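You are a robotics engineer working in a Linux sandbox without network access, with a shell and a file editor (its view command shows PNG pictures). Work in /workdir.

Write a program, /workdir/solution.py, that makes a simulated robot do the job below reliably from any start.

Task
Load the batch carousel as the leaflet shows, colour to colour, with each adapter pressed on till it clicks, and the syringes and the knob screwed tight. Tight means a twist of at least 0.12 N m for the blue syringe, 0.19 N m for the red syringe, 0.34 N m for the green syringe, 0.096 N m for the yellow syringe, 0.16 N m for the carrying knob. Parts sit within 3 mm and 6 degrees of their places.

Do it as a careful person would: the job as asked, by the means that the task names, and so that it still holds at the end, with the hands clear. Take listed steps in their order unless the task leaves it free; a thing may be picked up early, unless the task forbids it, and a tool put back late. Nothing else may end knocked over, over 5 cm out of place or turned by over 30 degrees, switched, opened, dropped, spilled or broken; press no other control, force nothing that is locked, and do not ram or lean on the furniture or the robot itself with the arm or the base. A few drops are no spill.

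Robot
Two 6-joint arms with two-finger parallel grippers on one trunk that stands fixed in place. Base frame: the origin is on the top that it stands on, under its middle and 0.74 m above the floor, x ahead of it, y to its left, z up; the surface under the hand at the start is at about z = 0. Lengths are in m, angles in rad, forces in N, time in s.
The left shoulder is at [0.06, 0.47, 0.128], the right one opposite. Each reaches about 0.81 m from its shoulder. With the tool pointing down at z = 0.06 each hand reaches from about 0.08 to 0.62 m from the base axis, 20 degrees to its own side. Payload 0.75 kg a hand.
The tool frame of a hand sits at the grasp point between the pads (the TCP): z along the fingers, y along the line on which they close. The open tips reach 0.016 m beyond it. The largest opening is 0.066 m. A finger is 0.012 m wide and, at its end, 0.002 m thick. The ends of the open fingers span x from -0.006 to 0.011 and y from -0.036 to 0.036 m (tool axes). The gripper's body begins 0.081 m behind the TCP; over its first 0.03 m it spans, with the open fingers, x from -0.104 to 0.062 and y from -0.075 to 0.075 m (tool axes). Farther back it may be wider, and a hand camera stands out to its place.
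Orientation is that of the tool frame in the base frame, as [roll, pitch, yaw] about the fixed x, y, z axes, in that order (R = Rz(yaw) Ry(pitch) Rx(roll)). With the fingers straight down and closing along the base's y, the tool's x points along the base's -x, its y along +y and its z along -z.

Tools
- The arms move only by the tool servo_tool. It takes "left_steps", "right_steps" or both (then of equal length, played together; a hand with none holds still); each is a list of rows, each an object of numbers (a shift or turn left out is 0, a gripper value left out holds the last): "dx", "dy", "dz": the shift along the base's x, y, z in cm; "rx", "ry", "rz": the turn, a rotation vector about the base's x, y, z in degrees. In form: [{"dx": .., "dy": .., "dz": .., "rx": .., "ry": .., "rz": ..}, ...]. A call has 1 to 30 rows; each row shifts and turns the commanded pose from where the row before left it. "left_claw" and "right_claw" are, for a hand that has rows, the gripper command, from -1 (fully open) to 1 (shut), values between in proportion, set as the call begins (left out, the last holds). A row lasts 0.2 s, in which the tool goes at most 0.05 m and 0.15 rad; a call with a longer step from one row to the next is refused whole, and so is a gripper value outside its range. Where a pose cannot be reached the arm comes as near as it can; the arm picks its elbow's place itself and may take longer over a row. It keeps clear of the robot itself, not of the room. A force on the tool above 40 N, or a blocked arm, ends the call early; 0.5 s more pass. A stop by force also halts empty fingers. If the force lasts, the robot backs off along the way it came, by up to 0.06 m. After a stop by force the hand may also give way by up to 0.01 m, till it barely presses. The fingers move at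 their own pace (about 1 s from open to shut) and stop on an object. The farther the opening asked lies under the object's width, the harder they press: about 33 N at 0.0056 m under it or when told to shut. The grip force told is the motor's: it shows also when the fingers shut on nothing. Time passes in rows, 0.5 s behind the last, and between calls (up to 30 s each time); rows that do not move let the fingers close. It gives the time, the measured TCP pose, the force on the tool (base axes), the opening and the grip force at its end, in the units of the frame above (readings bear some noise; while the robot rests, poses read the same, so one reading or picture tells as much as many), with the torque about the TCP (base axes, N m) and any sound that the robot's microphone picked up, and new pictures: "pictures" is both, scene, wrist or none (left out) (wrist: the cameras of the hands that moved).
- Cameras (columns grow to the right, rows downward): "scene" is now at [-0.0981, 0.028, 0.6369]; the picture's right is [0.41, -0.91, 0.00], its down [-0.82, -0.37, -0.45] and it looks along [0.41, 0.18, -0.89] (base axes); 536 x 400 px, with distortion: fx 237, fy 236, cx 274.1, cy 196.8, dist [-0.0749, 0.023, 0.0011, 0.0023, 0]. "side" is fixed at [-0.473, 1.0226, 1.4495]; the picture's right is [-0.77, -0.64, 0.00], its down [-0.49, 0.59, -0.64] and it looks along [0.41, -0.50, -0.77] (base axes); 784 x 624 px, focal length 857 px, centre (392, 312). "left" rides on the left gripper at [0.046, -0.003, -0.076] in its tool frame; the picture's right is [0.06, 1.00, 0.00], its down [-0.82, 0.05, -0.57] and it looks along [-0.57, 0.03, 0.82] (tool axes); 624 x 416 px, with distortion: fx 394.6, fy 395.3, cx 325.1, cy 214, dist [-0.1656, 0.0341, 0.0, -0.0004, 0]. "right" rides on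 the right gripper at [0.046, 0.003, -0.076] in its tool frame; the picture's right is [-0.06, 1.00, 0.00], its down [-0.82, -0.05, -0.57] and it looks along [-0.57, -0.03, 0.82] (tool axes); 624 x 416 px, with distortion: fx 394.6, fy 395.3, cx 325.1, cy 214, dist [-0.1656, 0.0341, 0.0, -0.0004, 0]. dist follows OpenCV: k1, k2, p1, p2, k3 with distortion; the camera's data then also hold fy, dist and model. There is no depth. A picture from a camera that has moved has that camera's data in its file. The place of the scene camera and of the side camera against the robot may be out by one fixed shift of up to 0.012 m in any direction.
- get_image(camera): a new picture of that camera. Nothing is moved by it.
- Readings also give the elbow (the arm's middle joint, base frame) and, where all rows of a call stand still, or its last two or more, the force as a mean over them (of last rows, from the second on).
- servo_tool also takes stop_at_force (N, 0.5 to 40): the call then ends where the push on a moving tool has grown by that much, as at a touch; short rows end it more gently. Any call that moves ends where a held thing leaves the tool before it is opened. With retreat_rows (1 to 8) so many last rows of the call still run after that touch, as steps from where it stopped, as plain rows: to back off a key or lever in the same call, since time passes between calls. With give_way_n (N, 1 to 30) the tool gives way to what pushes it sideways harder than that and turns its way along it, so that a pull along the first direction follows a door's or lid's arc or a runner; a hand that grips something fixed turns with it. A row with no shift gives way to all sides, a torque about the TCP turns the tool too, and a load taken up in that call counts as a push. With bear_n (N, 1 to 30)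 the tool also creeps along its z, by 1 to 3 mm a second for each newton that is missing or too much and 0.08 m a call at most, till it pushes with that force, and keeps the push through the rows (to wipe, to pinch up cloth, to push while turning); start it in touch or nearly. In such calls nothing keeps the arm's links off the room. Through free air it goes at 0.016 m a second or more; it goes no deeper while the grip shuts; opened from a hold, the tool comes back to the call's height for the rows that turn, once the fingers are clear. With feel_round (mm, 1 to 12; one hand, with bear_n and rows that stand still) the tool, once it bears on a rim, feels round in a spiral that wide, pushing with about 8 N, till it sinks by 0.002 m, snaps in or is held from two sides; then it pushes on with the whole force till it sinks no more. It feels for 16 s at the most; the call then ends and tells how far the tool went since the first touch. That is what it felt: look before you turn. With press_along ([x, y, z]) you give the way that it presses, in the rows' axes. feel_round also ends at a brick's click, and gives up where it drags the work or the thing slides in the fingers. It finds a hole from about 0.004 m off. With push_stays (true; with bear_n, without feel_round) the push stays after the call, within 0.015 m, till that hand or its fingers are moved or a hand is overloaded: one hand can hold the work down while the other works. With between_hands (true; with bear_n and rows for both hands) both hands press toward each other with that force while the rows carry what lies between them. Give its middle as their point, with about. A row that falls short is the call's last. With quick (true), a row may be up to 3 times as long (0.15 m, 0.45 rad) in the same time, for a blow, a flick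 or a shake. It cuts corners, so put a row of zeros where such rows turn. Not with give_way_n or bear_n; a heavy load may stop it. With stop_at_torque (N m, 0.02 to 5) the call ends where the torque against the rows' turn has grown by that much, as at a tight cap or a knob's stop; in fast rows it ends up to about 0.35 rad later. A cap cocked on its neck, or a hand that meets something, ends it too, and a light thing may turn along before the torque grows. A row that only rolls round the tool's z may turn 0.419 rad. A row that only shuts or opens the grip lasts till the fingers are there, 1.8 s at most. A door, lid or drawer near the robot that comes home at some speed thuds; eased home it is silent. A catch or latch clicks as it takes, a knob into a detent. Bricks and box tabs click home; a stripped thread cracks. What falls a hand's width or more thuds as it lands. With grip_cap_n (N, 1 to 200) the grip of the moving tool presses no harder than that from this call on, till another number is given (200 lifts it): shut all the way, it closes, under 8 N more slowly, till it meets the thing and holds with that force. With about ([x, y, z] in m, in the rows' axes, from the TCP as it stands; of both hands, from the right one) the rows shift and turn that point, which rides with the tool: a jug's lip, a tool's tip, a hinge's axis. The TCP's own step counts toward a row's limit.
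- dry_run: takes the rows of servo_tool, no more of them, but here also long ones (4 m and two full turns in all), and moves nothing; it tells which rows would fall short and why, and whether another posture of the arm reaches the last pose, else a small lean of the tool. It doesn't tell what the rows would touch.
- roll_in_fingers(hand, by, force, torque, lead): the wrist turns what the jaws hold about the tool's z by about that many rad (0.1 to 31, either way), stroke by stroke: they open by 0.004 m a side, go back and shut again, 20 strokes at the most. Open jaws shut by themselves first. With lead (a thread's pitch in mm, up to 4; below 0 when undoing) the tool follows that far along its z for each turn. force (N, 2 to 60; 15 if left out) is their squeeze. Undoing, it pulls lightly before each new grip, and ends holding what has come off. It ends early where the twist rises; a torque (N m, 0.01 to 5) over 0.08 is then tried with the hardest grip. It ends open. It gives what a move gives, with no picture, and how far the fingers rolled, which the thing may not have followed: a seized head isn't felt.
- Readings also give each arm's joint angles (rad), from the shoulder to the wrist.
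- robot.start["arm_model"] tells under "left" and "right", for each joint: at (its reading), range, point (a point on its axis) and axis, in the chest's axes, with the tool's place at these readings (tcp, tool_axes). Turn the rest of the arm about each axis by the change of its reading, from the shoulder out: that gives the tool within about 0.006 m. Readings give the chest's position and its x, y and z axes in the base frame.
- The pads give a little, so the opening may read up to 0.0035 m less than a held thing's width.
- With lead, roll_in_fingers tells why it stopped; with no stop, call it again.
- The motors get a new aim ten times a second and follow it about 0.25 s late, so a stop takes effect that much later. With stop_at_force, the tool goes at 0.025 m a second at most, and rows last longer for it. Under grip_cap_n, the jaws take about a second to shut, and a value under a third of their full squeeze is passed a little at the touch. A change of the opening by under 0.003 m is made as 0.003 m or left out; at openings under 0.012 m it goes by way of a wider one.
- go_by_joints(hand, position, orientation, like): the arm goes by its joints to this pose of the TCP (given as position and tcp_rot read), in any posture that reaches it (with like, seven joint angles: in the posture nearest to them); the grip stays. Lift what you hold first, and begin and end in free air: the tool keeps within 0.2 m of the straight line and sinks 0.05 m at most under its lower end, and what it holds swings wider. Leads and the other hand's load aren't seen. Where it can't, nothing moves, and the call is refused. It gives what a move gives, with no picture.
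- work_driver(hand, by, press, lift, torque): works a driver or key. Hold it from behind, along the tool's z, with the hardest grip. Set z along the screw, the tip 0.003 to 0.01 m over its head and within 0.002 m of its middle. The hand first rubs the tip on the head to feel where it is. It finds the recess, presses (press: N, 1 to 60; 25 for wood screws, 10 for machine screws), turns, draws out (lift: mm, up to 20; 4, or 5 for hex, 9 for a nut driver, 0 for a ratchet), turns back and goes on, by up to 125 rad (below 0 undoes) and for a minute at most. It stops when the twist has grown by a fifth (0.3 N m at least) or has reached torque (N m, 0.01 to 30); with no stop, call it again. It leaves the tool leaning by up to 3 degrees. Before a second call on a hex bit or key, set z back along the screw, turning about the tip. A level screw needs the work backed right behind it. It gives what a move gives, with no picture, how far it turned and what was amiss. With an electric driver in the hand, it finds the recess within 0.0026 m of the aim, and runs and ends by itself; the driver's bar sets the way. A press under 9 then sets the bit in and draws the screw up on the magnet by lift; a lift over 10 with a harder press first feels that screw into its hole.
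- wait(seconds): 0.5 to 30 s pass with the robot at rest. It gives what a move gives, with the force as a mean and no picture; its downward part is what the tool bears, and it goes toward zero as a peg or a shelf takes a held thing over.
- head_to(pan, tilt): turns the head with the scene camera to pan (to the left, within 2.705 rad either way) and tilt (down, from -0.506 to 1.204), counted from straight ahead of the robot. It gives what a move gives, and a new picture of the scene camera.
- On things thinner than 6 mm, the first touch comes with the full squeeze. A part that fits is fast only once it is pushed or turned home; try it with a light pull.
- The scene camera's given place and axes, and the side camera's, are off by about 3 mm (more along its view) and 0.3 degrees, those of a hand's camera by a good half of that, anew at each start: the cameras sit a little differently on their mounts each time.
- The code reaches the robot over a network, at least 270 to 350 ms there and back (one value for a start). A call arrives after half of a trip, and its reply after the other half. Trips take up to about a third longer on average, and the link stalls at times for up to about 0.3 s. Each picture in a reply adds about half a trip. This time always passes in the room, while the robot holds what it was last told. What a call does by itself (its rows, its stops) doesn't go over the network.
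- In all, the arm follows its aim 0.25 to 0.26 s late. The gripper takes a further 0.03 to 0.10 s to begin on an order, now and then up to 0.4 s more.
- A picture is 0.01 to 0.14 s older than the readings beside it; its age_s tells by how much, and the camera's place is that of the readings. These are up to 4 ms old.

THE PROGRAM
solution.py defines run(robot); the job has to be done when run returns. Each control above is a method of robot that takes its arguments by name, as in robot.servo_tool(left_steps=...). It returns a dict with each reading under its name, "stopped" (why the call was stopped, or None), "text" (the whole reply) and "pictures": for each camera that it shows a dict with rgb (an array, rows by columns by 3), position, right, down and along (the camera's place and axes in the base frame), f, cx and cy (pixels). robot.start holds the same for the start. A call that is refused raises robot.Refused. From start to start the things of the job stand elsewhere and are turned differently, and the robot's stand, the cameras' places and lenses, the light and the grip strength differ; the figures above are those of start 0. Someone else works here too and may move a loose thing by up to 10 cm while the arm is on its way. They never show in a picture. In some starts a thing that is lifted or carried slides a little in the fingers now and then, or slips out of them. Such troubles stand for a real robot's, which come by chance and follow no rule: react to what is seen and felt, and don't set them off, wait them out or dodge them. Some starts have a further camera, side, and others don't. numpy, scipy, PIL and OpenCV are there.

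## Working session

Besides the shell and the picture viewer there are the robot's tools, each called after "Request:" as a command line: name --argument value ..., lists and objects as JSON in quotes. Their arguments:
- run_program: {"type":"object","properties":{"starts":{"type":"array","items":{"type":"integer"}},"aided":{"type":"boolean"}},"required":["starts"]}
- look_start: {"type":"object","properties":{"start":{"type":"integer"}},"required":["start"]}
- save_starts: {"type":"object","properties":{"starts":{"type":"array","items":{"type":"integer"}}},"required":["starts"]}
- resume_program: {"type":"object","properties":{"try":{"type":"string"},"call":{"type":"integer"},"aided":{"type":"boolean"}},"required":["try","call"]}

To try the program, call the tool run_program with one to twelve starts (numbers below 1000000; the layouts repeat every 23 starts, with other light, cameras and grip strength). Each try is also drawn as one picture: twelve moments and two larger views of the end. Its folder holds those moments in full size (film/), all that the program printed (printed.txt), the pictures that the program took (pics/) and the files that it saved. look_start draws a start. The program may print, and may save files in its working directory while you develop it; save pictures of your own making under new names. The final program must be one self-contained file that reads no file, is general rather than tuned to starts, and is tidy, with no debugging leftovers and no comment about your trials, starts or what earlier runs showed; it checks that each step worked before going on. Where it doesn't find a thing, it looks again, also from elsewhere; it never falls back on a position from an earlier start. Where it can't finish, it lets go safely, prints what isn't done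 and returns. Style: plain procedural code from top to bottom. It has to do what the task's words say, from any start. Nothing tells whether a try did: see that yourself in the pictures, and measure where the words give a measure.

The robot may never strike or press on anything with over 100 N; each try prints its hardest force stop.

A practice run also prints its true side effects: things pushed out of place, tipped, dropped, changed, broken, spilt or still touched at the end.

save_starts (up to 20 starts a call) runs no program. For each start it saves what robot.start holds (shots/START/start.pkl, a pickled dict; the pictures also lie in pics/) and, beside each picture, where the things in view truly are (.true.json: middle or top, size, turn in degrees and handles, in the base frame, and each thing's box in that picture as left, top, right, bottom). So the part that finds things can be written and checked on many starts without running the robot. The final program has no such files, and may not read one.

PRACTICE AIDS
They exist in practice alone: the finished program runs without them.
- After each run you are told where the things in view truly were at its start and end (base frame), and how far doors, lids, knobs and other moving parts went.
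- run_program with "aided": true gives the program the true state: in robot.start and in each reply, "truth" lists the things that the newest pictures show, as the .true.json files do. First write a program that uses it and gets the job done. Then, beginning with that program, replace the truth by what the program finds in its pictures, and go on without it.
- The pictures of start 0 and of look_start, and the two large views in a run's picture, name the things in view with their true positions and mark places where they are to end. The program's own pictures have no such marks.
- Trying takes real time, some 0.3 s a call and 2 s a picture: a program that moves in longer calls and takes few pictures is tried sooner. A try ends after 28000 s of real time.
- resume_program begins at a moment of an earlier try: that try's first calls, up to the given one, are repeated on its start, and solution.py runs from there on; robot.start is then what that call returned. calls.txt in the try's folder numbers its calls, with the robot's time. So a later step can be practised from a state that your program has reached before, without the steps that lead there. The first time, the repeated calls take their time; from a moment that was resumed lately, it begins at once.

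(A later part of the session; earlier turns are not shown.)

```bash
cd /workdir; wc -l src/*; cat src/p1*.py src/p2*.py
```

```text
  119 src/p1_base.py
   91 src/p2_models.py
  224 src/p3_vision.py
  222 src/p4_arm.py
  163 src/p5_find.py
  187 src/p6_plan.py
  206 src/p7_survey.py
  302 src/p8_moves.py
  443 src/p9_job.py
 1957 total
from functools import cache
from heapq import heappop, heappush
from itertools import islice, product

import cv2
import numpy as np
from scipy.optimize import least_squares
from scipy.spatial import cKDTree
from scipy.spatial.distance import cdist
from scipy.spatial.transform import Rotation

# ---------------------------------------------------------------- poses

UP = np.array([0.0, 0.0, 1.0])


def frame(R=None, p=(0, 0, 0)):
    T = np.eye(4)
    if R is not None:
        T[:3, :3] = R
    T[:3, 3] = p
    return T


def rot(w):
    return cv2.Rodrigues(np.array(w, float))[0]


def rotvec(R):
    return Rotation.from_matrix(R).as_rotvec()


def rot_y(a):
    c, s = np.cos(a), np.sin(a)
    return np.array([[c, 0, s], [0, 1, 0], [-s, 0, c]])


def rot_z(a):
    c, s = np.cos(a), np.sin(a)
    return np.array([[c, -s, 0], [s, c, 0], [0, 0, 1]])


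def inv(T):
    return frame(T[:3, :3].T, -T[:3, :3].T @ T[:3, 3])


def apply(T, points):
    return np.asarray(points, float) @ T[:3, :3].T + T[:3, 3]


def length(v):
    return np.linalg.norm(v, axis=-1)


def unit(v):
    v = np.asarray(v, float)
    return v / np.maximum(length(v), 1e-12)[..., None]


def small(x):
    """The pose of a shift and a rotation vector."""
    return frame(rot(x[3:6]), x[:3])


def six(T):
    return np.r_[T[:3, 3], rotvec(T[:3, :3])]


def moved(T, shift):
    return frame(T[:3, :3], T[:3, 3] + shift)


def raised(T, height):
    return moved(T, UP * height)


def swing(a, b):
    """The least rotation that takes direction a to direction b."""
    axis = np.cross(a, b)
    if length(axis) < 1e-9 and np.dot(a, b) < 0:
        return rot(np.pi * unit(np.cross(a, [0.6, 0.48, 0.64])))
    return rot(unit(axis) * np.arctan2(length(axis), np.dot(a, b)))


def backed(T, distance):
    """A tool pose drawn back along its fingers."""
    return moved(T, -distance * T[:3, 2])


def spun(T, angle):
    return T @ frame(rot_z(angle))


def lean_of(T):
    """The angle between a pose's z and the way up."""
    return np.arccos(np.clip(T[2, 2], -1, 1))


def angles(step):
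    return np.radians(np.arange(-180, 180, step))


def heading(v):
    return np.arctan2(v[1], v[0])


def level(angle):
    return np.array([np.cos(angle), np.sin(angle), 0.0])


def wrap(angle):
    return (angle + np.pi) % (2 * np.pi) - np.pi


def pointing(yaw, pitch=0.0):
    """Tool axes with the fingers down, then swung out toward the heading yaw by pitch."""
    return rot_z(yaw) @ rot_y(-pitch) @ np.diag([-1.0, 1.0, -1.0])


# ---------------------------------------------------------------- shapes of the parts

RED, GREEN, BLUE, YELLOW, TABLE, WHITE, METAL, GLASS, RUBBER, BLACK = range(10)
COLOURS = {"yellow": YELLOW, "green": GREEN, "red": RED, "blue": BLUE}
PAINT = np.array([[200, 45, 40], [35, 140, 75], [40, 95, 180], [225, 170, 35], [150] * 3,
                  [220] * 3, [160] * 3, [120] * 3, [100] * 3, [40] * 3], float)
TINT = PAINT - PAINT.mean(1, keepdims=True)
RING_ANGLE = {"green": 45, "red": 135, "blue": 225, "yellow": 315}
RING_CIRCLE, PLATE_RADIUS, PLATE_TOP = 0.0663, 0.1, 0.018

# The height of each part's foot when it is in place, and how far it goes into or over what takes it.
SEAT = {"knob": 0.034, "cup": 0.018, "vial": 0.023, "adapter": 0.0705, "syringe": 0.0919, "stack": 0.0919}
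ENTRY = {"knob": 0.014, "cup": 0.0075, "vial": 0.019, "adapter": 0.0095, "syringe": 0.0076, "stack": 0.019}

# Where the middle of each part's paint lies along its axis, and how the part may rest: the lean of its axis
# in degrees and the height of that middle. The likeliest rest comes first.
MIDDLE = {"knob": 0.056, "cup": 0.013, "vial": 0.02, "adapter": 0.008, "syringe": 0.064, "stack": 0.064, "socket": 0.025}
RESTS = {"knob": [(84, 0.0147), (0, 0.056), (180, 0.0106)], "cup": [(0, 0.013), (90, 0.021), (180, 0.011)],
         "vial": [(0, 0.02), (90, 0.015)], "adapter": [(0, 0.008), (90, 0.0143), (125, 0.0148)],
         "syringe": [(90, 0.0095), (0, 0.072)], "stack": [(92, 0.011), (0, 0.133)], "socket": [(0, 0.025)]}


def solid(*corners):
    """A body of revolution: corners of its profile as (radius, height) in mm, each with the material that follows."""
    a = np.array(corners, float)
    profile = a[:, :2] / 1000
    passed = np.r_[0, np.cumsum(length(np.diff(profile, axis=0)))]
    marks = np.linspace(0, passed[-1], int(passed[-1] / 0.004) + 2)
    skin = [r * level(angle) + z * UP
            for r, z in zip(np.interp(marks, passed, profile[:, 0]), np.interp(marks, passed, profile[:, 1]))
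            for angle in np.linspace(0, 2 * np.pi, int(2 * np.pi * r / 0.004) + 1, endpoint=False)]
    return {"profile": profile, "material": a[:-1, 2].astype(int), "skin": np.array(skin)}


@cache
def shape_of(kind, c=BLACK):
    if kind == "cup":
        return solid((0, 0, c), (19.5, 0, c), (21, 1.5, c), (21, 24, c), (17.5, 24, c), (15.9, 22.4, c),
                     (15.9, 5, c), (0, 5, c))
    if kind == "vial":
        return solid((0, 0, GLASS), (15, 0, GLASS), (15.25, 5.8, c), (15.25, 37.6, GLASS), (15, 39, GLASS),
                     (8, 46, GLASS), (8, 49.5, GLASS), (10, 49.5, GLASS), (10, 56, GLASS), (9, 57, METAL),
                     (4.3, 57, RUBBER), (0, 57, RUBBER))
    if kind == "adapter":
        return solid((0, 0, c), (14.5, 0, c), (14.5, 13.5, c), (7, 15.6, WHITE), (7, 21.4, WHITE),
                     (3.2, 21.4, WHITE), (3.2, 29, WHITE), (0, 29, WHITE))
    if kind == "syringe":
        return solid((0, 0, WHITE), (6.05, 0, WHITE), (6.05, 7.5, WHITE), (8.5, 10.8, WHITE), (8.5, 39.8, c),
                     (8.5, 82.4, WHITE), (10.5, 82.4, WHITE), (10.5, 85.4, WHITE), (4.5, 85.4, c), (4.5, 95.7, c),
                     (9.2, 95.7, c), (9.2, 98, c), (0, 98, c))
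    if kind == "socket":
        return solid((13, 6, RUBBER), (13, 31.5, TABLE), (9.5, 31.5, BLACK), (9.5, 8, BLACK), (0, 8, BLACK))
    return solid((0, 0, BLACK), (4.2, 0, METAL), (10.3, 0, METAL), (10.3, 15.5, METAL), (7.2, 19.7, METAL),
                 (7.2, 45.7, BLACK), (10.7, 45.7, BLACK), (14.7, 50, BLACK), (14.7, 64.1, BLACK),
                 (12.2, 66.6, BLACK), (0, 66.6, BLACK))


def placed(T, bodies):
    return [(body, T @ pose) for body, pose in bodies]


@cache
def bodies_of(kind, colour):
    """A part as a list of (solid, pose); a stack is a syringe with its adapter and vial on it."""
    kinds = ("syringe", "adapter", "vial") if kind == "stack" else (kind,)
    return [(shape_of(k, COLOURS.get(colour, BLACK)), raised(frame(), SEAT[k] - SEAT[kind] if k != kind else 0))
            for k in kinds]


def points_on(bodies):
    return np.vstack([apply(T, body["skin"]) for body, T in bodies])


@cache
def skin_of(kind):
    """Points on a part's surface, with the wings of a syringe's flange."""
    points = points_on(bodies_of(kind, None))
    wings = [0.015 * level(a) + 0.084 * UP for a in angles(20) if abs(np.sin(a)) > 0.6]
    return np.vstack([points, wings]) if kind in ("syringe", "stack") else points


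def ring_place(colour):
    return RING_CIRCLE * level(np.radians(RING_ANGLE[colour])) + UP * PLATE_TOP


CAROUSEL = [(solid((0, 2, METAL), (100, 2, METAL), (100, 17.4, WHITE), (99.4, 18, WHITE), (0, 18, WHITE)), frame()),
            (solid((12, 18, METAL), (12, 34, METAL), (4, 34, METAL), (4, 47, METAL), (3, 48, METAL), (0, 48, METAL)), frame())]
CAROUSEL += [(solid((27.8, 0, c), (27.8, 7.5, c), (22.9, 7.5, c), (21.9, 6.5, c), (21.9, 0, c)),
              frame(None, ring_place(colour))) for colour, c in COLOURS.items()]
```

```bash
cd /workdir; cat src/p8*.py
```

```text
# ---------------------------------------------------------------- picking up and setting down

# Where parts are gripped: the place along the axis and the thickness there. The best side grip comes first.
FLANGE = 0.019
TOP_GRIP = {"knob": (0.056, 0.03), "cup": (0.016, 0.042), "vial": (0.03, 0.03), "adapter": (0.008, 0.0285),
            "syringe": (0.076, FLANGE), "stack": (0.076, FLANGE)}
BARREL_GRIPS = [(along, 0.017) for along in (0.028, 0.04, 0.02, 0.058)]
SIDE_GRIPS = {"knob": [(0.009, 0.0206), (0.033, 0.018), (0.057, 0.03)], "syringe": BARREL_GRIPS, "stack": BARREL_GRIPS}
STAND_OFF, WIDE = 0.065, 0.042
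STEEPEST = np.radians(52)


def grip_at(along, tilt, spin, depth=0.01):
    """A tool pose in a part's frame that closes across the axis, `depth` beyond the TCP; tilt 0 is from the top."""
    R = pointing(spin, tilt)
    return frame(R, UP * along - depth * R[:, 2])


def slant(T):
    """The angle between a tool's fingers and the way down."""
    return np.pi - lean_of(T)


def closes_on(hand, thickness):
    """Shuts the fingers; tells whether they hold something of that thickness."""
    set_fingers(hand, 0)
    return -0.005 < width(hand) - thickness < 0.002


def turn_wrist(angle, pace=0.14, **options):
    """Rolls the left hand to an angle of its last joint, so many rad a row; tells whether a stop on torque ended it."""
    start = aimed("left")
    path = np.linspace(start, np.r_[start[:5], angle], int(abs(angle - start[5]) / pace) + 2)
    return play("left", path[1:], **options)


def flange_width(turn):
    """The opening that is read on a syringe's flange, turned so far from its flats."""
    across, along = np.abs(np.cos(turn)), np.abs(np.sin(turn))
    return np.maximum(0.019 * across + 0.012 * along, 0.008 * across + 0.03 * along) - 0.003


def closes_on_flats():
    """Shuts the left fingers on a syringe's flange, turning by feel till they lie on its flats."""
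    start, felt, turn = joints("left")[5], [], 0.0
    for _ in range(5):
        if closes_on("left", FLANGE - 0.002) or width("left") < 0.01:
            break
        print("   flange", np.degrees(turn).round(), width("left"))  #DBG
        felt.append((turn, width("left")))
        turn = min((a for a in angles(4) / 2 if abs(start + a) < JOINT_HIGH[5]),
                   key=lambda a: sum((flange_width(tried - a) - read) ** 2 for tried, read in felt))
        set_fingers("left", WIDE)
        turn_wrist(start + turn)
    return 0.012 < width("left") < FLANGE


def take(hand, part, pose):
    part.update(hand=hand, grip=inv(pose) @ tool(hand), width=width(hand), seated=False)


def grasp(hand, part, pose, thickness):
    """Shuts the fingers on a part that is at a pose, and notes how they hold it."""
    if not (closes_on_flats() if thickness == FLANGE else closes_on(hand, thickness)):
        print("   width", width(hand))  #DBG
        raise Trouble(f"the {hand} hand did not get hold of the {part['name']}")
    if thickness == FLANGE:
        pose = spun(pose, heading(pose[:3, :3].T @ tool(hand)[:3, 1]))
    take(hand, part, pose)


def let_go(hand, back=STAND_OFF):
    """Opens the fingers a little and draws them back."""
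    set_fingers(hand, min(width(hand) + 0.014, OPENING))
    go_straight(hand, backed(tool(hand), back))


def grip_options(kind, pose):
    """The ways to take a loose part, as (cost, hand, grip, thickness, opening).

    Slender parts are best taken from the side by the right hand, to be passed on; all else from the top by the left."""
    slender, options = kind in SIDE_GRIPS, []
    for tilt, spin in product(angles(15), angles(15)):
        lean = slant(pose @ frame(pointing(spin, tilt)))
        if slender and tilt == 0 and lean < 0.3:
            options.append((0, "left", grip_at(TOP_GRIP[kind][0], 0, spin), TOP_GRIP[kind][1], WIDE))
        if lean > STEEPEST or (slender and abs(np.sin(tilt)) < 0.7):
            continue
        cost = 0.6 * lean + (abs(abs(tilt) - np.pi / 2) if slender else abs(tilt))
        for (rank, (along, thickness)), depth, spare, hand in product(
                enumerate(SIDE_GRIPS.get(kind, [TOP_GRIP[kind]])), (0.01, 0.013), (0.014, 0.007), SHOULDER):
            extra = 0.15 * rank + 80 * (depth - 0.01) + 30 * (0.014 - spare) + 1.0 * ((hand == "left") == slender)
            extra += 1.0 * (slender and along > 0.05)
            options.append((cost + extra, hand, grip_at(along, tilt, spin, depth), thickness, thickness + spare))
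    return options


def pick_poses(T):
    """The tool poses on the way to a grip and up from it."""
    return [backed(T, STAND_OFF), backed(T, 0.03), backed(T, 0.012), T, raised(T, 0.03), raised(T, STAND_OFF)]


def plan_pick(part):
    """The hand, the grip, the part's thickness there and the opening with which a loose part is best taken."""
    pose, room = part["pose"], surroundings(part)
    floor = max(apply(pose, skin_of(part["kind"]))[:, 2].min(), 0)

    def surcharge(hand, grip, thickness, opening):
        shape = all_round(hand_shape(opening)) if thickness == FLANGE else hand_shape(opening)
        return hardship(hand, pick_poses(pose @ grip), shape, room, floor, 0.008, NOWHERE)

    for plan in islice(by_cost(grip_options(part["kind"], pose), surcharge, 6), 120):
        if reaches(plan[0], pick_poses(pose @ plan[1])):
            return plan
    raise Trouble(f"no way to grip the {part['name']}")


def pick_up(part):
    """Finds a loose part, looks at it from near, takes it and lifts it."""
    for _ in range(5):
        if part["pose"] is None:
            search(part)
        hand, grip, thickness, opening = plan_pick(part)
        step_aside(other(hand))
        travel_to(hand, backed(part["pose"] @ grip, STAND_OFF))
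        set_fingers(hand, OPENING)
        tag("over " + part["name"])  #DBG
        view = snap(hand)
        if not still_there(view, part):
            lose(part)
            scan(view, [part], True)
            continue
        chosen, grip, thickness, opening = plan_pick(part)
        T = part["pose"] @ grip
        if chosen == hand and off_by(hand, backed(T, STAND_OFF)) < 0.035:
            break
    else:
        raise Trouble(f"the {part['name']} could not be approached")
    print("   pick", hand, "cost", round(state["dbg"], 2), "slant", np.degrees(slant(T)).round(), "open", round(opening * 1000), state["robot"].n)  #DBG
    set_fingers(hand, opening)
    go_straight(hand, backed(T, 0.05))
    go_straight(hand, backed(T, 0.022), within=0.0015)
    tag("near " + part["name"])  #DBG
    if not still_there(snap(hand), part, 9):
        lose(part)
        raise Trouble(f"the {part['name']} has moved")
    go_straight(hand, part["pose"] @ grip, speed=0.05, within=0.0015)
    grasp(hand, part, part["pose"], thickness)
    go_straight(hand, raised(tool(hand), STAND_OFF))


def look_at_load(part):
    """Measures how a part really sits in the fingers; gives the picture."""
    hand, bodies = part["hand"], bodies_of(part["kind"], part["colour"])
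    tag("held " + part["name"])  #DBG
    view = snap(hand)
    pivot, others = tool(hand) @ frame(None, UP * 0.008), known_bodies(part)
    kept = fit_pose(view, bodies, pose_of(part), pivot, [0.002] * 3 + [0.008, 0.008, 0.004], others, NEAR)
    slid = fit_pose(view, bodies, pose_of(part), pivot, [0.004, 0.002, 0.004, 0.01, 0.08, 0.01], others, FAR)
    pose, quality, count = slid if slid[1] > kept[1] + 0.08 else kept
    print("   held", show(six(inv(pivot) @ pose @ inv(pose_of(part)) @ pivot)).round(1), round(kept[1], 2), round(slid[1], 2), count, "width", width(hand), state["reading"][hand + "_grasp_force"])  #DBG
    if quality > 0.45 and count > 30:
        take(hand, part, pose)
    return view


def plan_set_down(part):
    """The pose in which a held part is best put on the table, where the hand that takes it next reaches it well."""
    hand, kind, room = part["hand"], part["kind"], surroundings()
    for lean, height in RESTS[kind]:
        rest = resting_pose(kind, UP * height, 0, np.radians(lean))
        rest = min((spun(rest, spin) for spin in angles(5)), key=lambda pose: slant(pose @ part["grip"]))
        if slant(rest @ part["grip"]) < STEEPEST + 0.1:
            break
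    taker = "right" if kind in SIDE_GRIPS else "left"
    rest = moved(rest, -(rest @ part["grip"])[:3, 3] * [1, 1, 0])
    options = []
    for spot in np.mgrid[0.1:0.37:0.03, -0.1:0.4:0.03, 0:1].reshape(3, -1).T:
        cost = 12 * max(length((spot - SHOULDER[taker])[:2]) - 0.48, 0) + length(spot - tool(hand)[:3, 3])
        if room.query(spot + UP * 0.015)[0] > 0.035:
            options += [(cost, frame(rot_z(yaw), spot) @ rest) for yaw in angles(30)]
    shape = hand_shape(width(hand) + 0.014, part)

    def surcharge(pose):
        T = pose @ part["grip"]
        return hardship(hand, [T, raised(T, 0.04), backed(T, STAND_OFF)], shape, room, -0.02, 0.03, NOWHERE)

    plan = cheapest(options, surcharge, 5)
    if plan is None:
        raise Trouble(f"no room to put the {part['name']} down")
    return plan[0]


def set_down(part):
    hand, pose = part["hand"], plan_set_down(part)
    print("   set down", (pose[:3, 3] * 1000).round(), np.degrees(lean_of(pose)).round(), round(state["dbg"], 2))  #DBG
    step_aside(other(hand))
    travel_to(hand, raised(pose @ part["grip"], 0.04))
    go_straight(hand, raised(pose @ part["grip"], 0.008), within=0.0015)
    go_straight(hand, raised(pose @ part["grip"], -0.001), speed=0.03)
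    part.update(hand=None, pose=pose)
    let_go(hand)


# ---------------------------------------------------------------- both hands on one part

def plan_meeting(part, grips, opening):
    """A pose in the air for a held part, and one of the grips, with which the other hand reaches it well; or None."""
    holder, taker, room = part["hand"], other(part["hand"]), surroundings()
    random, options = np.random.default_rng(part["failures"]), []
    for _ in range(4000):
        yaw, lean, spin = random.uniform([0.6, 0.2, -np.pi], [2.6, 1.2, np.pi])
        pose = frame(rot_z(yaw) @ rot_y(lean) @ rot_z(spin), random.uniform([0.2, -0.12, 0.13], [0.36, 0.08, 0.24]))
        grip = grips[random.integers(len(grips))]
        q = {holder: joints_for(holder, pose @ part["grip"]), taker: joints_for(taker, pose @ grip)}
        if in_range(q["left"]) and in_range(q["right"]):
            options.append((strain([q["left"]]) + strain([q["right"]]) + 0.08 * (q["left"][5] + np.pi), pose, grip))
    shapes = {holder: hand_shape(width(holder), part), taker: hand_shape(opening)}
    shapes["left"] = all_round(shapes["left"])

    def surcharge(pose, grip):
        held, T = pose @ part["grip"], pose @ grip
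        holding = arm_spheres(holder, joints_for(holder, held), hand_shape(width(holder) + 0.014))
        gap = clearance(taker, [joints_for(taker, T)], hand_shape(opening), room, 0, holding)[0]
        return (hardship(holder, [held, backed(held, STAND_OFF)], shapes[holder], room, 0.03, 0.035, NOWHERE)
                + hardship(taker, [T, backed(T, 0.03), backed(T, STAND_OFF)], shapes[taker], room, 0.03, 0.035, NOWHERE)
                + 3 * max(1 - gap / 0.006, 0))

    return cheapest(options, surcharge, 3.5)


def hold_out(part, grips, opening):
    """Holds a part out in the air, with the other hand standing off one of the grips; gives that grip, or None."""
    holder, taker, plan = part["hand"], other(part["hand"]), plan_meeting(part, grips, opening)
    if plan is None:
        return None
    pose, grip = plan
    print("   meet", (pose[:3, 3] * 1000).round(), np.degrees([heading(pose[:3, 2]), lean_of(pose)]).round(), round(state["dbg"], 2), state["robot"].n)  #DBG
    step_aside(taker)
    set_fingers(taker, OPENING)
    travel_to(holder, pose @ part["grip"])
    go_straight(holder, pose @ part["grip"])
    look_at_load(part)
    travel_to(taker, backed(pose_of(part) @ grip, STAND_OFF))
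    return grip


def meet(part, grips, opening):
    """Brings the other hand's open fingers around a held part; gives the part's pose as that hand sees it, or None."""
    holder, taker, grip = part["hand"], other(part["hand"]), hold_out(part, grips, opening)
    if grip is None:
        return None
    pose = pose_of(part)
    for back in (0.03, 0):
        tag("meet " + part["name"])  #DBG
        before = pose  #DBG
        pose, quality, count = fit_pose(snap(taker), bodies_of(part["kind"], part["colour"]), pose, pose @ grip,
                                        [0.005] * 3 + [0.02] * 3, [], FAR)
        print("   air", show(six(inv(before @ grip) @ pose @ grip)).round(1), round(quality, 2), count)  #DBG
        if quality < 0.35 or count < 30:
            raise Trouble(f"the {taker} hand does not see the {part['name']} in the {holder} hand")
        if not back:
            set_fingers(taker, opening)
        go_straight(taker, backed(pose @ grip, back), speed=0.06, within=0.001 if not back else 0.002)
    return pose


def hand_over(part):
    """Passes a slender part to the other hand: the left takes it from the top, the right from the side."""
    giver, taker, kind = part["hand"], other(part["hand"]), part["kind"]
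    along, thickness = TOP_GRIP[kind] if taker == "left" else SIDE_GRIPS[kind][0]
    tilts = [0] if taker == "left" else [-np.pi / 2, np.pi / 2]
    spins = [-np.pi / 2, np.pi / 2] if thickness == FLANGE else angles(15)
    pose = meet(part, [grip_at(along, tilt, spin) for tilt in tilts for spin in spins], WIDE)
    if pose is None:
        return False
    grasp(taker, part, pose, thickness)
    let_go(giver)
    step_aside(giver)
    return True


def measure_foot(stack):
    """A vial may hang askew in its adapter: the right camera tells where its foot is while the left wrist rolls."""
    foot, bodies = UP * (SEAT["vial"] - SEAT["stack"]), bodies_of("stack", stack["colour"])
    lookouts = [backed(looking_at(foot + UP * 0.015, pointing(spin, 1.25), 0.2), -STAND_OFF) for spin in angles(15)]
    if hold_out(stack, lookouts, OPENING) is None:
        raise Trouble(f"no room to look at the {stack['colour']} vial")
    start, equations = aimed("left")[5], list(np.eye(3, 4) / 30)
    for turn in np.linspace(0, -np.sign(start) * np.pi, 4):
        turn_wrist(start + turn)
        tag("foot " + stack["name"])  #DBG
        view, pose = snap("right"), pose_of(stack)
        seen, quality, count = fit_pose(view, bodies[2:], pose, pose, [0.003] * 3 + [0.08, 0.08, 0],
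                                        placed(pose, bodies[:2]), FAR)
        across = unit(np.cross(pose[:3, 2], pose[:3, 3] - view["pose"][:3, 3]))
        print("   foot", show(six(inv(pose) @ seen)).round(1), round(across @ (apply(seen, foot) - apply(pose, foot)) * 1000, 1), round(quality, 2), count)  #DBG
        if quality > 0.55 and count > 30:
            equations.append([*(across @ pose[:3, :2]), 1, across @ (apply(seen, foot) - apply(pose, foot))])
    equations = np.array(equations)
    stack["foot"] = foot + np.linalg.lstsq(equations[:, :3], equations[:, 3], rcond=None)[0] * [1, 1, 0]
    print("   foot at", (stack["foot"] * 1000).round(1))  #DBG
```

```bash
cd /workdir; cat src/p9*.py
```

```text
# ---------------------------------------------------------------- putting parts in place

HOST = {"vial": "cup", "adapter": "vial", "syringe": "adapter", "stack": "cup"}
WRIST_END = 2.9


def same_colour(part, *kinds):
    return [mate for mate in state["parts"] if mate["colour"] == part["colour"] and mate["kind"] in kinds]


def bodies_at(part, pose):
    return placed(pose, bodies_of(part["kind"], part["colour"]))


def height_over_seat(part):
    return (inv(seat_of(part)) @ pose_of(part))[2, 3]


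def seating_pose(part, wrist):
    """The tool pose that has a held part in place, with the last joint at about that angle."""
    T = seat_of(part) @ part["grip"]
    for _ in range(3):
        turn = rot_z(wrap(joints_for("left", T)[5] - wrist))
        T = seat_of(part) @ frame(turn) @ inv(seat_of(part)) @ T
    return T


def held_straight(part):
    """Whether a part lies along the tool's z, so that rolling the wrist turns it on the spot."""
    pose = inv(part["grip"])
    return slant(pose) < 0.07 and length(apply(pose, [[0, 0, 0], UP * TOP_GRIP[part["kind"]][0]])[:, :2]).max() < 0.004


def plan_seat(part):
    """The angle of the last joint with which the left hand best puts its load in place, or None."""
    kind, room = part["kind"], surroundings()
    if kind in SIDE_GRIPS and not held_straight(part):
        return None
    if kind in ("knob", "syringe"):
        return -WRIST_END
    if slant(inv(part["grip"])) > np.radians(35):
        return None
    shape = hand_shape(width("left") + 0.014)

    def surcharge(wrist):
        T = seating_pose(part, wrist)
        poses = [T, raised(T, ENTRY[kind] + 0.03), backed(T, STAND_OFF)]
        outward = unit(seat_of(part)[:2, 3] - state["carousel"][:2, 3])
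        return hardship("left", poses, shape, room, 0, 0.012, NOWHERE) + 0.1 * (1 - T[:2, 0] @ outward)

    plan = cheapest([(0, wrist) for wrist in np.arange(-2.6, 2.7, 0.2)], surcharge, 1.5)
    return plan and plan[0]


def fetch(part):
    """Gets a part into the left hand so that it can be put in place."""
    for _ in range(7):
        if not part["hand"]:
            pick_up(part)
        look_at_load(part)
        if part["hand"] == "left" and plan_seat(part) is not None:
            return
        from_top = slant(inv(part["grip"])) < 0.6
        if not (part["kind"] in SIDE_GRIPS and from_top == (part["hand"] == "left") and hand_over(part)):
            set_down(part)
    raise Trouble(f"the {part['name']} could not be gripped as needed")


def follow_carousel(view):
    """Fits the carousel anew to a picture; tells whether it was found about where it stood."""
    carousel, spread = state["carousel"], [0.003, 0.003, 0, 0, 0, 0.05]
    bodies = CAROUSEL + [body for part in state["parts"] if part["seated"]
                         for body in bodies_at(part, inv(carousel) @ seat_of(part))]
    held = [body for part in state["parts"] if part["hand"] for body in bodies_at(part, pose_of(part))]
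    fits = [fit_pose(view, bodies, carousel, carousel, spread, held, FAR[1:], len(CAROUSEL))]
    if fits[0][1] < 0.62:
        shifted = shifted_onto(view, bodies, carousel, carousel[:3, 3] + UP * 0.024, 60)[0]
        fits.append(fit_pose(view, bodies, shifted, shifted, spread, held, FAR, len(CAROUSEL)))
    pose, quality, count = max(fits, key=lambda fit: fit[1])
    print("   carousel", show(six(inv(carousel) @ pose))[[0, 1, 5]].round(1), [float(round(fit[1], 2)) for fit in fits], count)  #DBG
    if quality > 0.5 and count > 100:
        state["carousel"] = pose
    return quality > 0.5


def expect_carousel(view):
    """Follows the carousel in a picture; where it is gone, notes that it has to be looked for."""
    state["carousel lost"] = not follow_carousel(view)
    if state["carousel lost"]:
        raise Trouble("the carousel is not where it stood")


def mouth(view, part):
    """The middle of what takes a part. That has some play in its own place, so it is measured in a picture."""
    seat = seat_of(part)
    for host in same_colour(part, HOST.get(part["kind"])):
        pose, quality, count = fit_pose(view, bodies_of(host["kind"], host["colour"]), seat_of(host), seat,
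                                        [0.0005, 0.0005, 0.001, 0, 0, 0], known_bodies(host), NEAR)
        print("   host", show(six(inv(seat_of(host)) @ pose))[:3].round(1), round(quality, 2), count)  #DBG
        if quality > 0.6 and count > 30:
            return seat[:3, 3] + pose[:3, 3] - seat_of(host)[:3, 3]
    return seat[:3, 3]


def lower_into_place(part, height):
    """Carries a part over its place, feels that it enters, and lowers it to be at that height over its seat."""
    wrist, entry = plan_seat(part), ENTRY[part["kind"]]
    if wrist is None:
        raise Trouble(f"the {part['name']} cannot be put in place as it is held")
    step_aside("right")
    travel_to("left", raised(seating_pose(part, wrist), entry + 0.03))
    view = look_at_load(part)
    expect_carousel(view)
    if plan_seat(part) is None:
        raise Trouble(f"the {part['name']} has slid in the fingers")
    T, foot = seating_pose(part, wrist), apply(inv(part["grip"]), part["foot"])
    over = moved(T, (mouth(view, part) - apply(T, foot)) * [1, 1, 0])
    go_straight("left", raised(over, entry + 0.005), within=0.0008, tip=foot)
    go_straight("left", raised(tool("left"), entry - 0.006 - height_over_seat(part)), speed=0.03)
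    print("   entered", ((apply(inv(seat_of(part)) @ tool("left"), foot) - part["foot"] * UP) * 1000).round(1), state["reading"]["left_contact_force"], state["heard"])  #DBG
    if height_over_seat(part) > entry - 0.002:
        raise Trouble(f"the {part['name']} stands on the rim")
    go_straight("left", raised(T, height), speed=0.03)
    print("   lowered", (inv(seat_of(part)) @ pose_of(part))[:3, 3].round(4) * 1000, state["reading"]["left_contact_force"], state["heard"], state["robot"].n)  #DBG


def line_up(part):
    """Brings a part that bears on its place upright over it, at the height that it has."""
    for _ in range(3):
        T = raised(seating_pose(part, joints("left")[5]), height_over_seat(part))
        print("   line", show(six(inv(seat_of(part)) @ pose_of(part)))[:3].round(1), np.degrees(lean_of(pose_of(part))).round(1), state["reading"]["left_contact_force"])  #DBG
        if off_by("left", T) < 0.0016:
            break
        go_straight("left", T, speed=0.03)


def sits_right(view, part):
    """Whether a picture shows a part in its place; where it shows the part askew, that pose is noted."""
    follow_carousel(view)
    kind, colour, seat, others = part["kind"], part["colour"], seat_of(part), known_bodies(part)
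    near = fit_pose(view, bodies_of(kind, colour), seat, seat, [0.002] * 3 + [0.02, 0.02, 0], others, NEAR)
    askew = fit_pose(view, bodies_of(kind, colour), seat, seat, [0.005] * 3 + [0.12, 0.12, 0], others, FAR)
    pose, quality, count = askew if askew[1] > near[1] + 0.1 and askew[2] > 30 else near
    miss = six(inv(seat) @ pose)
    print("   seated", part["name"], show(miss).round(1), round(near[1], 2), round(askew[1], 2), count, round(share_painted(view, kind, colour, pose, others), 2))  #DBG
    if not (quality > 0.6 if count >= 30 else share_painted(view, kind, colour, pose, others) > 0.8):
        return False
    part["pose"] = pose
    return length(miss[:2]) < 0.0035 and abs(miss[2]) < 0.0045 and lean_of(pose) < 0.075


def confirm(part):
    """Looks at a part's place from several sides; unless it is seen to sit right, it counts as loose."""
    seen = any(sits_right(view, part) for view in look_at(middle_of(part["kind"], seat_of(part)), 3, ["left"]))
    part["seated"] = seen or part["kind"] == "knob"
    if not seen:
        raise Trouble(f"the {part['name']} is not seen in its place")


def leave_in_place(part):
    """Lines a part up in its place, lets go and looks whether it sits right."""
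    look_at_load(part)
    if height_over_seat(part) > 0.0035:
        raise Trouble(f"the {part['name']} did not go home")
    line_up(part)
    part.update(hand=None, seated=True, pose=seat_of(part))
    let_go("left")
    set_fingers("left", OPENING)
    tag("seated " + part["name"])  #DBG
    if not sits_right(snap("left"), part):
        confirm(part)


# ---------------------------------------------------------------- screwing

TIGHT = {"blue": 0.12, "red": 0.19, "green": 0.34, "yellow": 0.096, None: 0.16}
WRIST_FRICTION = 0.055


def twist():
    """The torque with which the left wrist's motor screws, as a mean of some readings."""
    torques = [ask("wait", seconds=0.5)["left_ft_torque"] for _ in range(2)]
    return -np.mean(torques, axis=0) @ told_pose("left")[:3, 2]


def knob_grip(knob):
    """The tool pose that is centred on the knob on its stud, with the wrist wound back."""
    T = raised(seat_of(knob), 0.003) @ grip_at(TOP_GRIP["knob"][0], 0, 0)
    return spun(T, -WRIST_END - joints_for("left", T)[5])


def new_stroke_on_knob(knob):
    """Lets go of the knob, winds the wrist back and grips again. Off centre, the hand would drag the carousel."""
    set_fingers("left", WIDE + 0.008)
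    turn_wrist(-WRIST_END)
    tag("stroke")  #DBG
    expect_carousel(snap("left"))
    go_straight("left", knob_grip(knob), speed=0.05, within=0.0008)
    if not closes_on("left", TOP_GRIP["knob"][1]):
        lose(knob)
        raise Trouble("the knob is not on its stud")
    go_straight("left", raised(tool("left"), -0.0025), speed=0.03)
    print("   stroke", state["reading"]["left_contact_force"], width("left"))  #DBG


def new_stroke_on_syringe(stack):
    """While the right hand holds the adapter, the left lets go, winds back by half a turn and grips again."""
    pose = pose_of(stack)
    take("right", stack, pose)
    set_fingers("left", WIDE)
    turn_wrist(joints("left")[5] - np.pi)
    grasp("left", stack, pose, FLANGE)


def screw_tight(part, new_stroke):
    """Screws a part on till it bottoms, and then in small steps till the twist is well over what is asked."""
    for _ in range(10):
        if turn_wrist(WRIST_END, 0.07, stop_at_torque=0.08):
            break
        new_stroke(part)
    else:
        raise Trouble(f"the {part['name']} does not get tight")
    print("   bottomed", _, np.degrees(joints("left")[5]).round(), state["robot"].n)  #DBG
    if joints("left")[5] > WRIST_END - 0.8:
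        new_stroke(part)
    needed, twists = TIGHT[part["colour"]] + WRIST_FRICTION, [0.0]
    while twists[-1] < 1.2 * needed + 0.065 and len(twists) < 28:
        turn_wrist(aimed("left")[5] + 0.028, 0.015)
        twists.append(twist())
    print("   twists", np.round(twists, 2).tolist(), width("left"), width("right"), state["heard"], state["robot"].n)  #DBG
    if max(twists) < needed + 0.04:
        raise Trouble(f"the {part['name']} slips before it is tight")
    part["fast"] = True


def start_thread(part):
    """Screws a syringe nearly home on its adapter and lifts it; the adapter and the vial have to come along."""
    lower_into_place(part, 0.0)
    line_up(part)
    turn_wrist(WRIST_END, 0.1)
    print("   threaded", (inv(seat_of(part)) @ pose_of(part))[:3, 3].round(4) * 1000, state["reading"]["left_contact_force"], state["robot"].n)  #DBG
    below = same_colour(part, "vial", "adapter")
    state["parts"] = [kept for kept in state["parts"] if not any(kept is joined for joined in below)]
    part["kind"] = "stack"
    T = seating_pose(part, joints("left")[5])
    go_straight("left", raised(T, 0.004), speed=0.03, within=0.0015)
    go_straight("left", raised(T, ENTRY["stack"] + 0.025), speed=0.04)
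    tag("lifted " + part["name"])  #DBG
    view, bodies = snap("left"), bodies_of("stack", part["colour"])
    along, behind = (fit_pose(view, bodies[1:], pose, pose, [0.001] * 3 + [0.01] * 3,
                              placed(pose_of(part), bodies[:1]) + known_bodies(part), NEAR)[1]
                     for pose in (pose_of(part), seat_of(part)))
    print("   lifted", round(along, 2), round(behind, 2))  #DBG
    if behind > along:
        part["kind"] = "syringe"
        state["parts"] += below
        raise Trouble(f"the {part['name']}'s thread did not catch")


def tighten_in_the_air(stack):
    """A vial would turn in its cup, so the right hand holds the adapter while the left tightens the syringe."""
    skirt, depth = SEAT["adapter"] - SEAT["syringe"] + 0.007, (0.007, 0.008, 0.005, -0.003)[stack["failures"] % 4]
    grips = [grip_at(skirt, np.pi / 2, spin, depth) for spin in angles(15)]
    if meet(stack, grips, 0.05) is None or not closes_on("right", TOP_GRIP["adapter"][1]):
        raise Trouble(f"the right hand did not get hold of the {stack['colour']} adapter")
    screw_tight(stack, new_stroke_on_syringe)
    let_go("right")


# ---------------------------------------------------------------- the job

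MOST_FAILURES = 8


def load_knob(knob):
    if knob["seated"]:
        set_fingers("left", OPENING)
        travel_to("left", raised(knob_grip(knob), STAND_OFF))
    else:
        fetch(knob)
        lower_into_place(knob, 0.004)
        knob.update(hand=None, seated=True)
    new_stroke_on_knob(knob)
    screw_tight(knob, new_stroke_on_knob)
    let_go("left")
    confirm(knob)


def load_cup_or_vial(part):
    fetch(part)
    lower_into_place(part, -0.002)
    leave_in_place(part)


def load_adapter(adapter):
    fetch(adapter)
    state["heard"] = ""
    lower_into_place(adapter, -0.001)
    for _ in range(5):
        if state["heard"] or adapter["fast"]:
            break
        line_up(adapter)
        go_straight("left", raised(tool("left"), -0.003), speed=0.03)
        print("   press", round(height_over_seat(adapter) * 1000, 1), state["reading"]["left_contact_force"], state["heard"])  #DBG
    if not (state["heard"] or adapter["fast"]):
        raise Trouble(f"the {adapter['name']} did not click")
    adapter["fast"] = True
    leave_in_place(adapter)


def load_syringe(part):
    fetch(part)
    if part["kind"] == "syringe":
        start_thread(part)
    if not part["fast"]:
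        tighten_in_the_air(part)
        fetch(part)
    measure_foot(part)
    lower_into_place(part, -0.003)
    leave_in_place(part)


STEPS = {"knob": load_knob, "cup": load_cup_or_vial, "vial": load_cup_or_vial, "adapter": load_adapter,
         "syringe": load_syringe}


def get_clear(hand):
    """Brings a hand out of close quarters: an empty one lets go and backs off, a loaded one rises."""
    part = load_of(hand)
    if clearance(hand, [joints(hand)], hand_shape(width(hand), part), surroundings(), 0.01)[0] > 0.02:
        return
    if part:
        go_straight(hand, raised(tool(hand), 0.04), speed=0.05)
    else:
        let_go(hand, 0.05)


def find_carousel_again():
    for hand in SHOULDER:
        step_aside(hand)
    state["carousel"] = next(carousel_from_head(), state["carousel"])
    state["carousel lost"] = False


def attempt(action, *arguments):
    """Does something that may not work out; tells whether it did."""
    try:
        action(*arguments)
    except Trouble as trouble:
        print(trouble)
        state["troubles"].append(f'{state["robot"].n} {trouble}')  #DBG
        return False
    return True


def recover():
    """After a failed step: notes what has been dropped, and brings both hands into free air."""
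    ask("wait", seconds=1.0)
    for part in state["parts"]:
        if part["hand"] and width(part["hand"]) < part["width"] - 0.006:
            lose(part)
    for hand in sorted(SHOULDER, key=lambda hand: load_of(hand) is not None):
        attempt(get_clear, hand)
    if state["carousel lost"]:
        attempt(find_carousel_again)


def do_step(step):
    """Loads all parts of one step of the leaflet, the far places first; one that fails gets more tries."""
    earlier = list(STEPS)[:list(STEPS).index(step)]
    queue = [part for part in state["parts"] if part["name"].endswith(step) and not part["done"]
             and part["failures"] < MOST_FAILURES and all(mate["done"] for mate in same_colour(part, *earlier))]
    queue.sort(key=lambda part: -length(seat_of(part)[:3, 3] - SHOULDER["left"]))
    while queue:
        part = queue.pop(0)
        print(part["name"], state["robot"].n, round(state["reading"]["time"]))  #DBG
        keep()  #DBG
        may_be_in_place = part["failures"] and not part["hand"] and (part["fast"] or step in ("cup", "vial"))
        part["done"] = bool(may_be_in_place and attempt(confirm, part)) or attempt(STEPS[step], part)
        if part["done"]:
            continue
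        recover()
        part["failures"] += 1
        if part["failures"] < MOST_FAILURES:
            queue.insert(0 if part["hand"] or part["kind"] == "stack" else len(queue), part)
        elif part["hand"]:
            set_down(part)


def look_over():
    """Checks that the knob and the stacks still sit right; one that does not is no longer done."""
    doubtful = [part for part in state["parts"] if part["done"] and part["kind"] in ("knob", "stack")]
    for view in look_at(state["carousel"][:3, 3] + UP * 0.1, 2, ["left"]):
        doubtful = [part for part in doubtful if not sits_right(view, part)]
    for part in doubtful:
        part["done"] = attempt(confirm, part)


def get_ready():
    """Calibrates both hands on the carousel and finds the parts."""
    for hand in ("right", "left"):
        T = told_pose(hand)
        state["aim"][hand] = frame(swing(T[:3, 2], -UP) @ T[:3, :3], T[:3, 3])
        follow(hand, joint_line(joints(hand), aside(hand)))
    for pose in carousel_from_head():
        state["carousel"] = pose
        if calibrate("left") and calibrate("right"):
            break
    else:
        raise Trouble("the carousel is nowhere to be seen")
    survey()
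    print("missing", [p["name"] for p in state["parts"] if p["pose"] is None], "sockets", len(state["sockets"]))  #DBG


def load_carousel():
    for _ in range(3):
        for step in STEPS:
            do_step(step)
        look_over()
        if all(part["done"] or part["failures"] >= MOST_FAILURES for part in state["parts"]):
            break


def put_away(hand):
    """Sets down what a hand still holds, and takes the open hand aside."""
    if load_of(hand):
        set_down(load_of(hand))
    step_aside(hand)
    set_fingers(hand, OPENING)


def run(robot):
    state.update({"robot": robot, "heard": "", "aim": {}, "mounts": {hand: [] for hand in SHOULDER},
                  "errors": {hand: np.zeros(15) for hand in SHOULDER}, "carousel": frame(), "carousel lost": False,
                  "sockets": [], "upright": np.zeros((0, 3)),
                  "parts": [new_part("knob")] + [new_part(kind, colour) for kind in list(STEPS)[1:] for colour in COLOURS]})
    note_readings(robot.start)
    if attempt(get_ready) and not attempt(load_carousel):
        recover()
    for hand in SHOULDER:
        attempt(put_away, hand)
    left_over = [part["name"] for part in state["parts"] if not part["done"]]
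    print("Not done: " + ", ".join(left_over) if left_over else "The carousel is loaded.")
```

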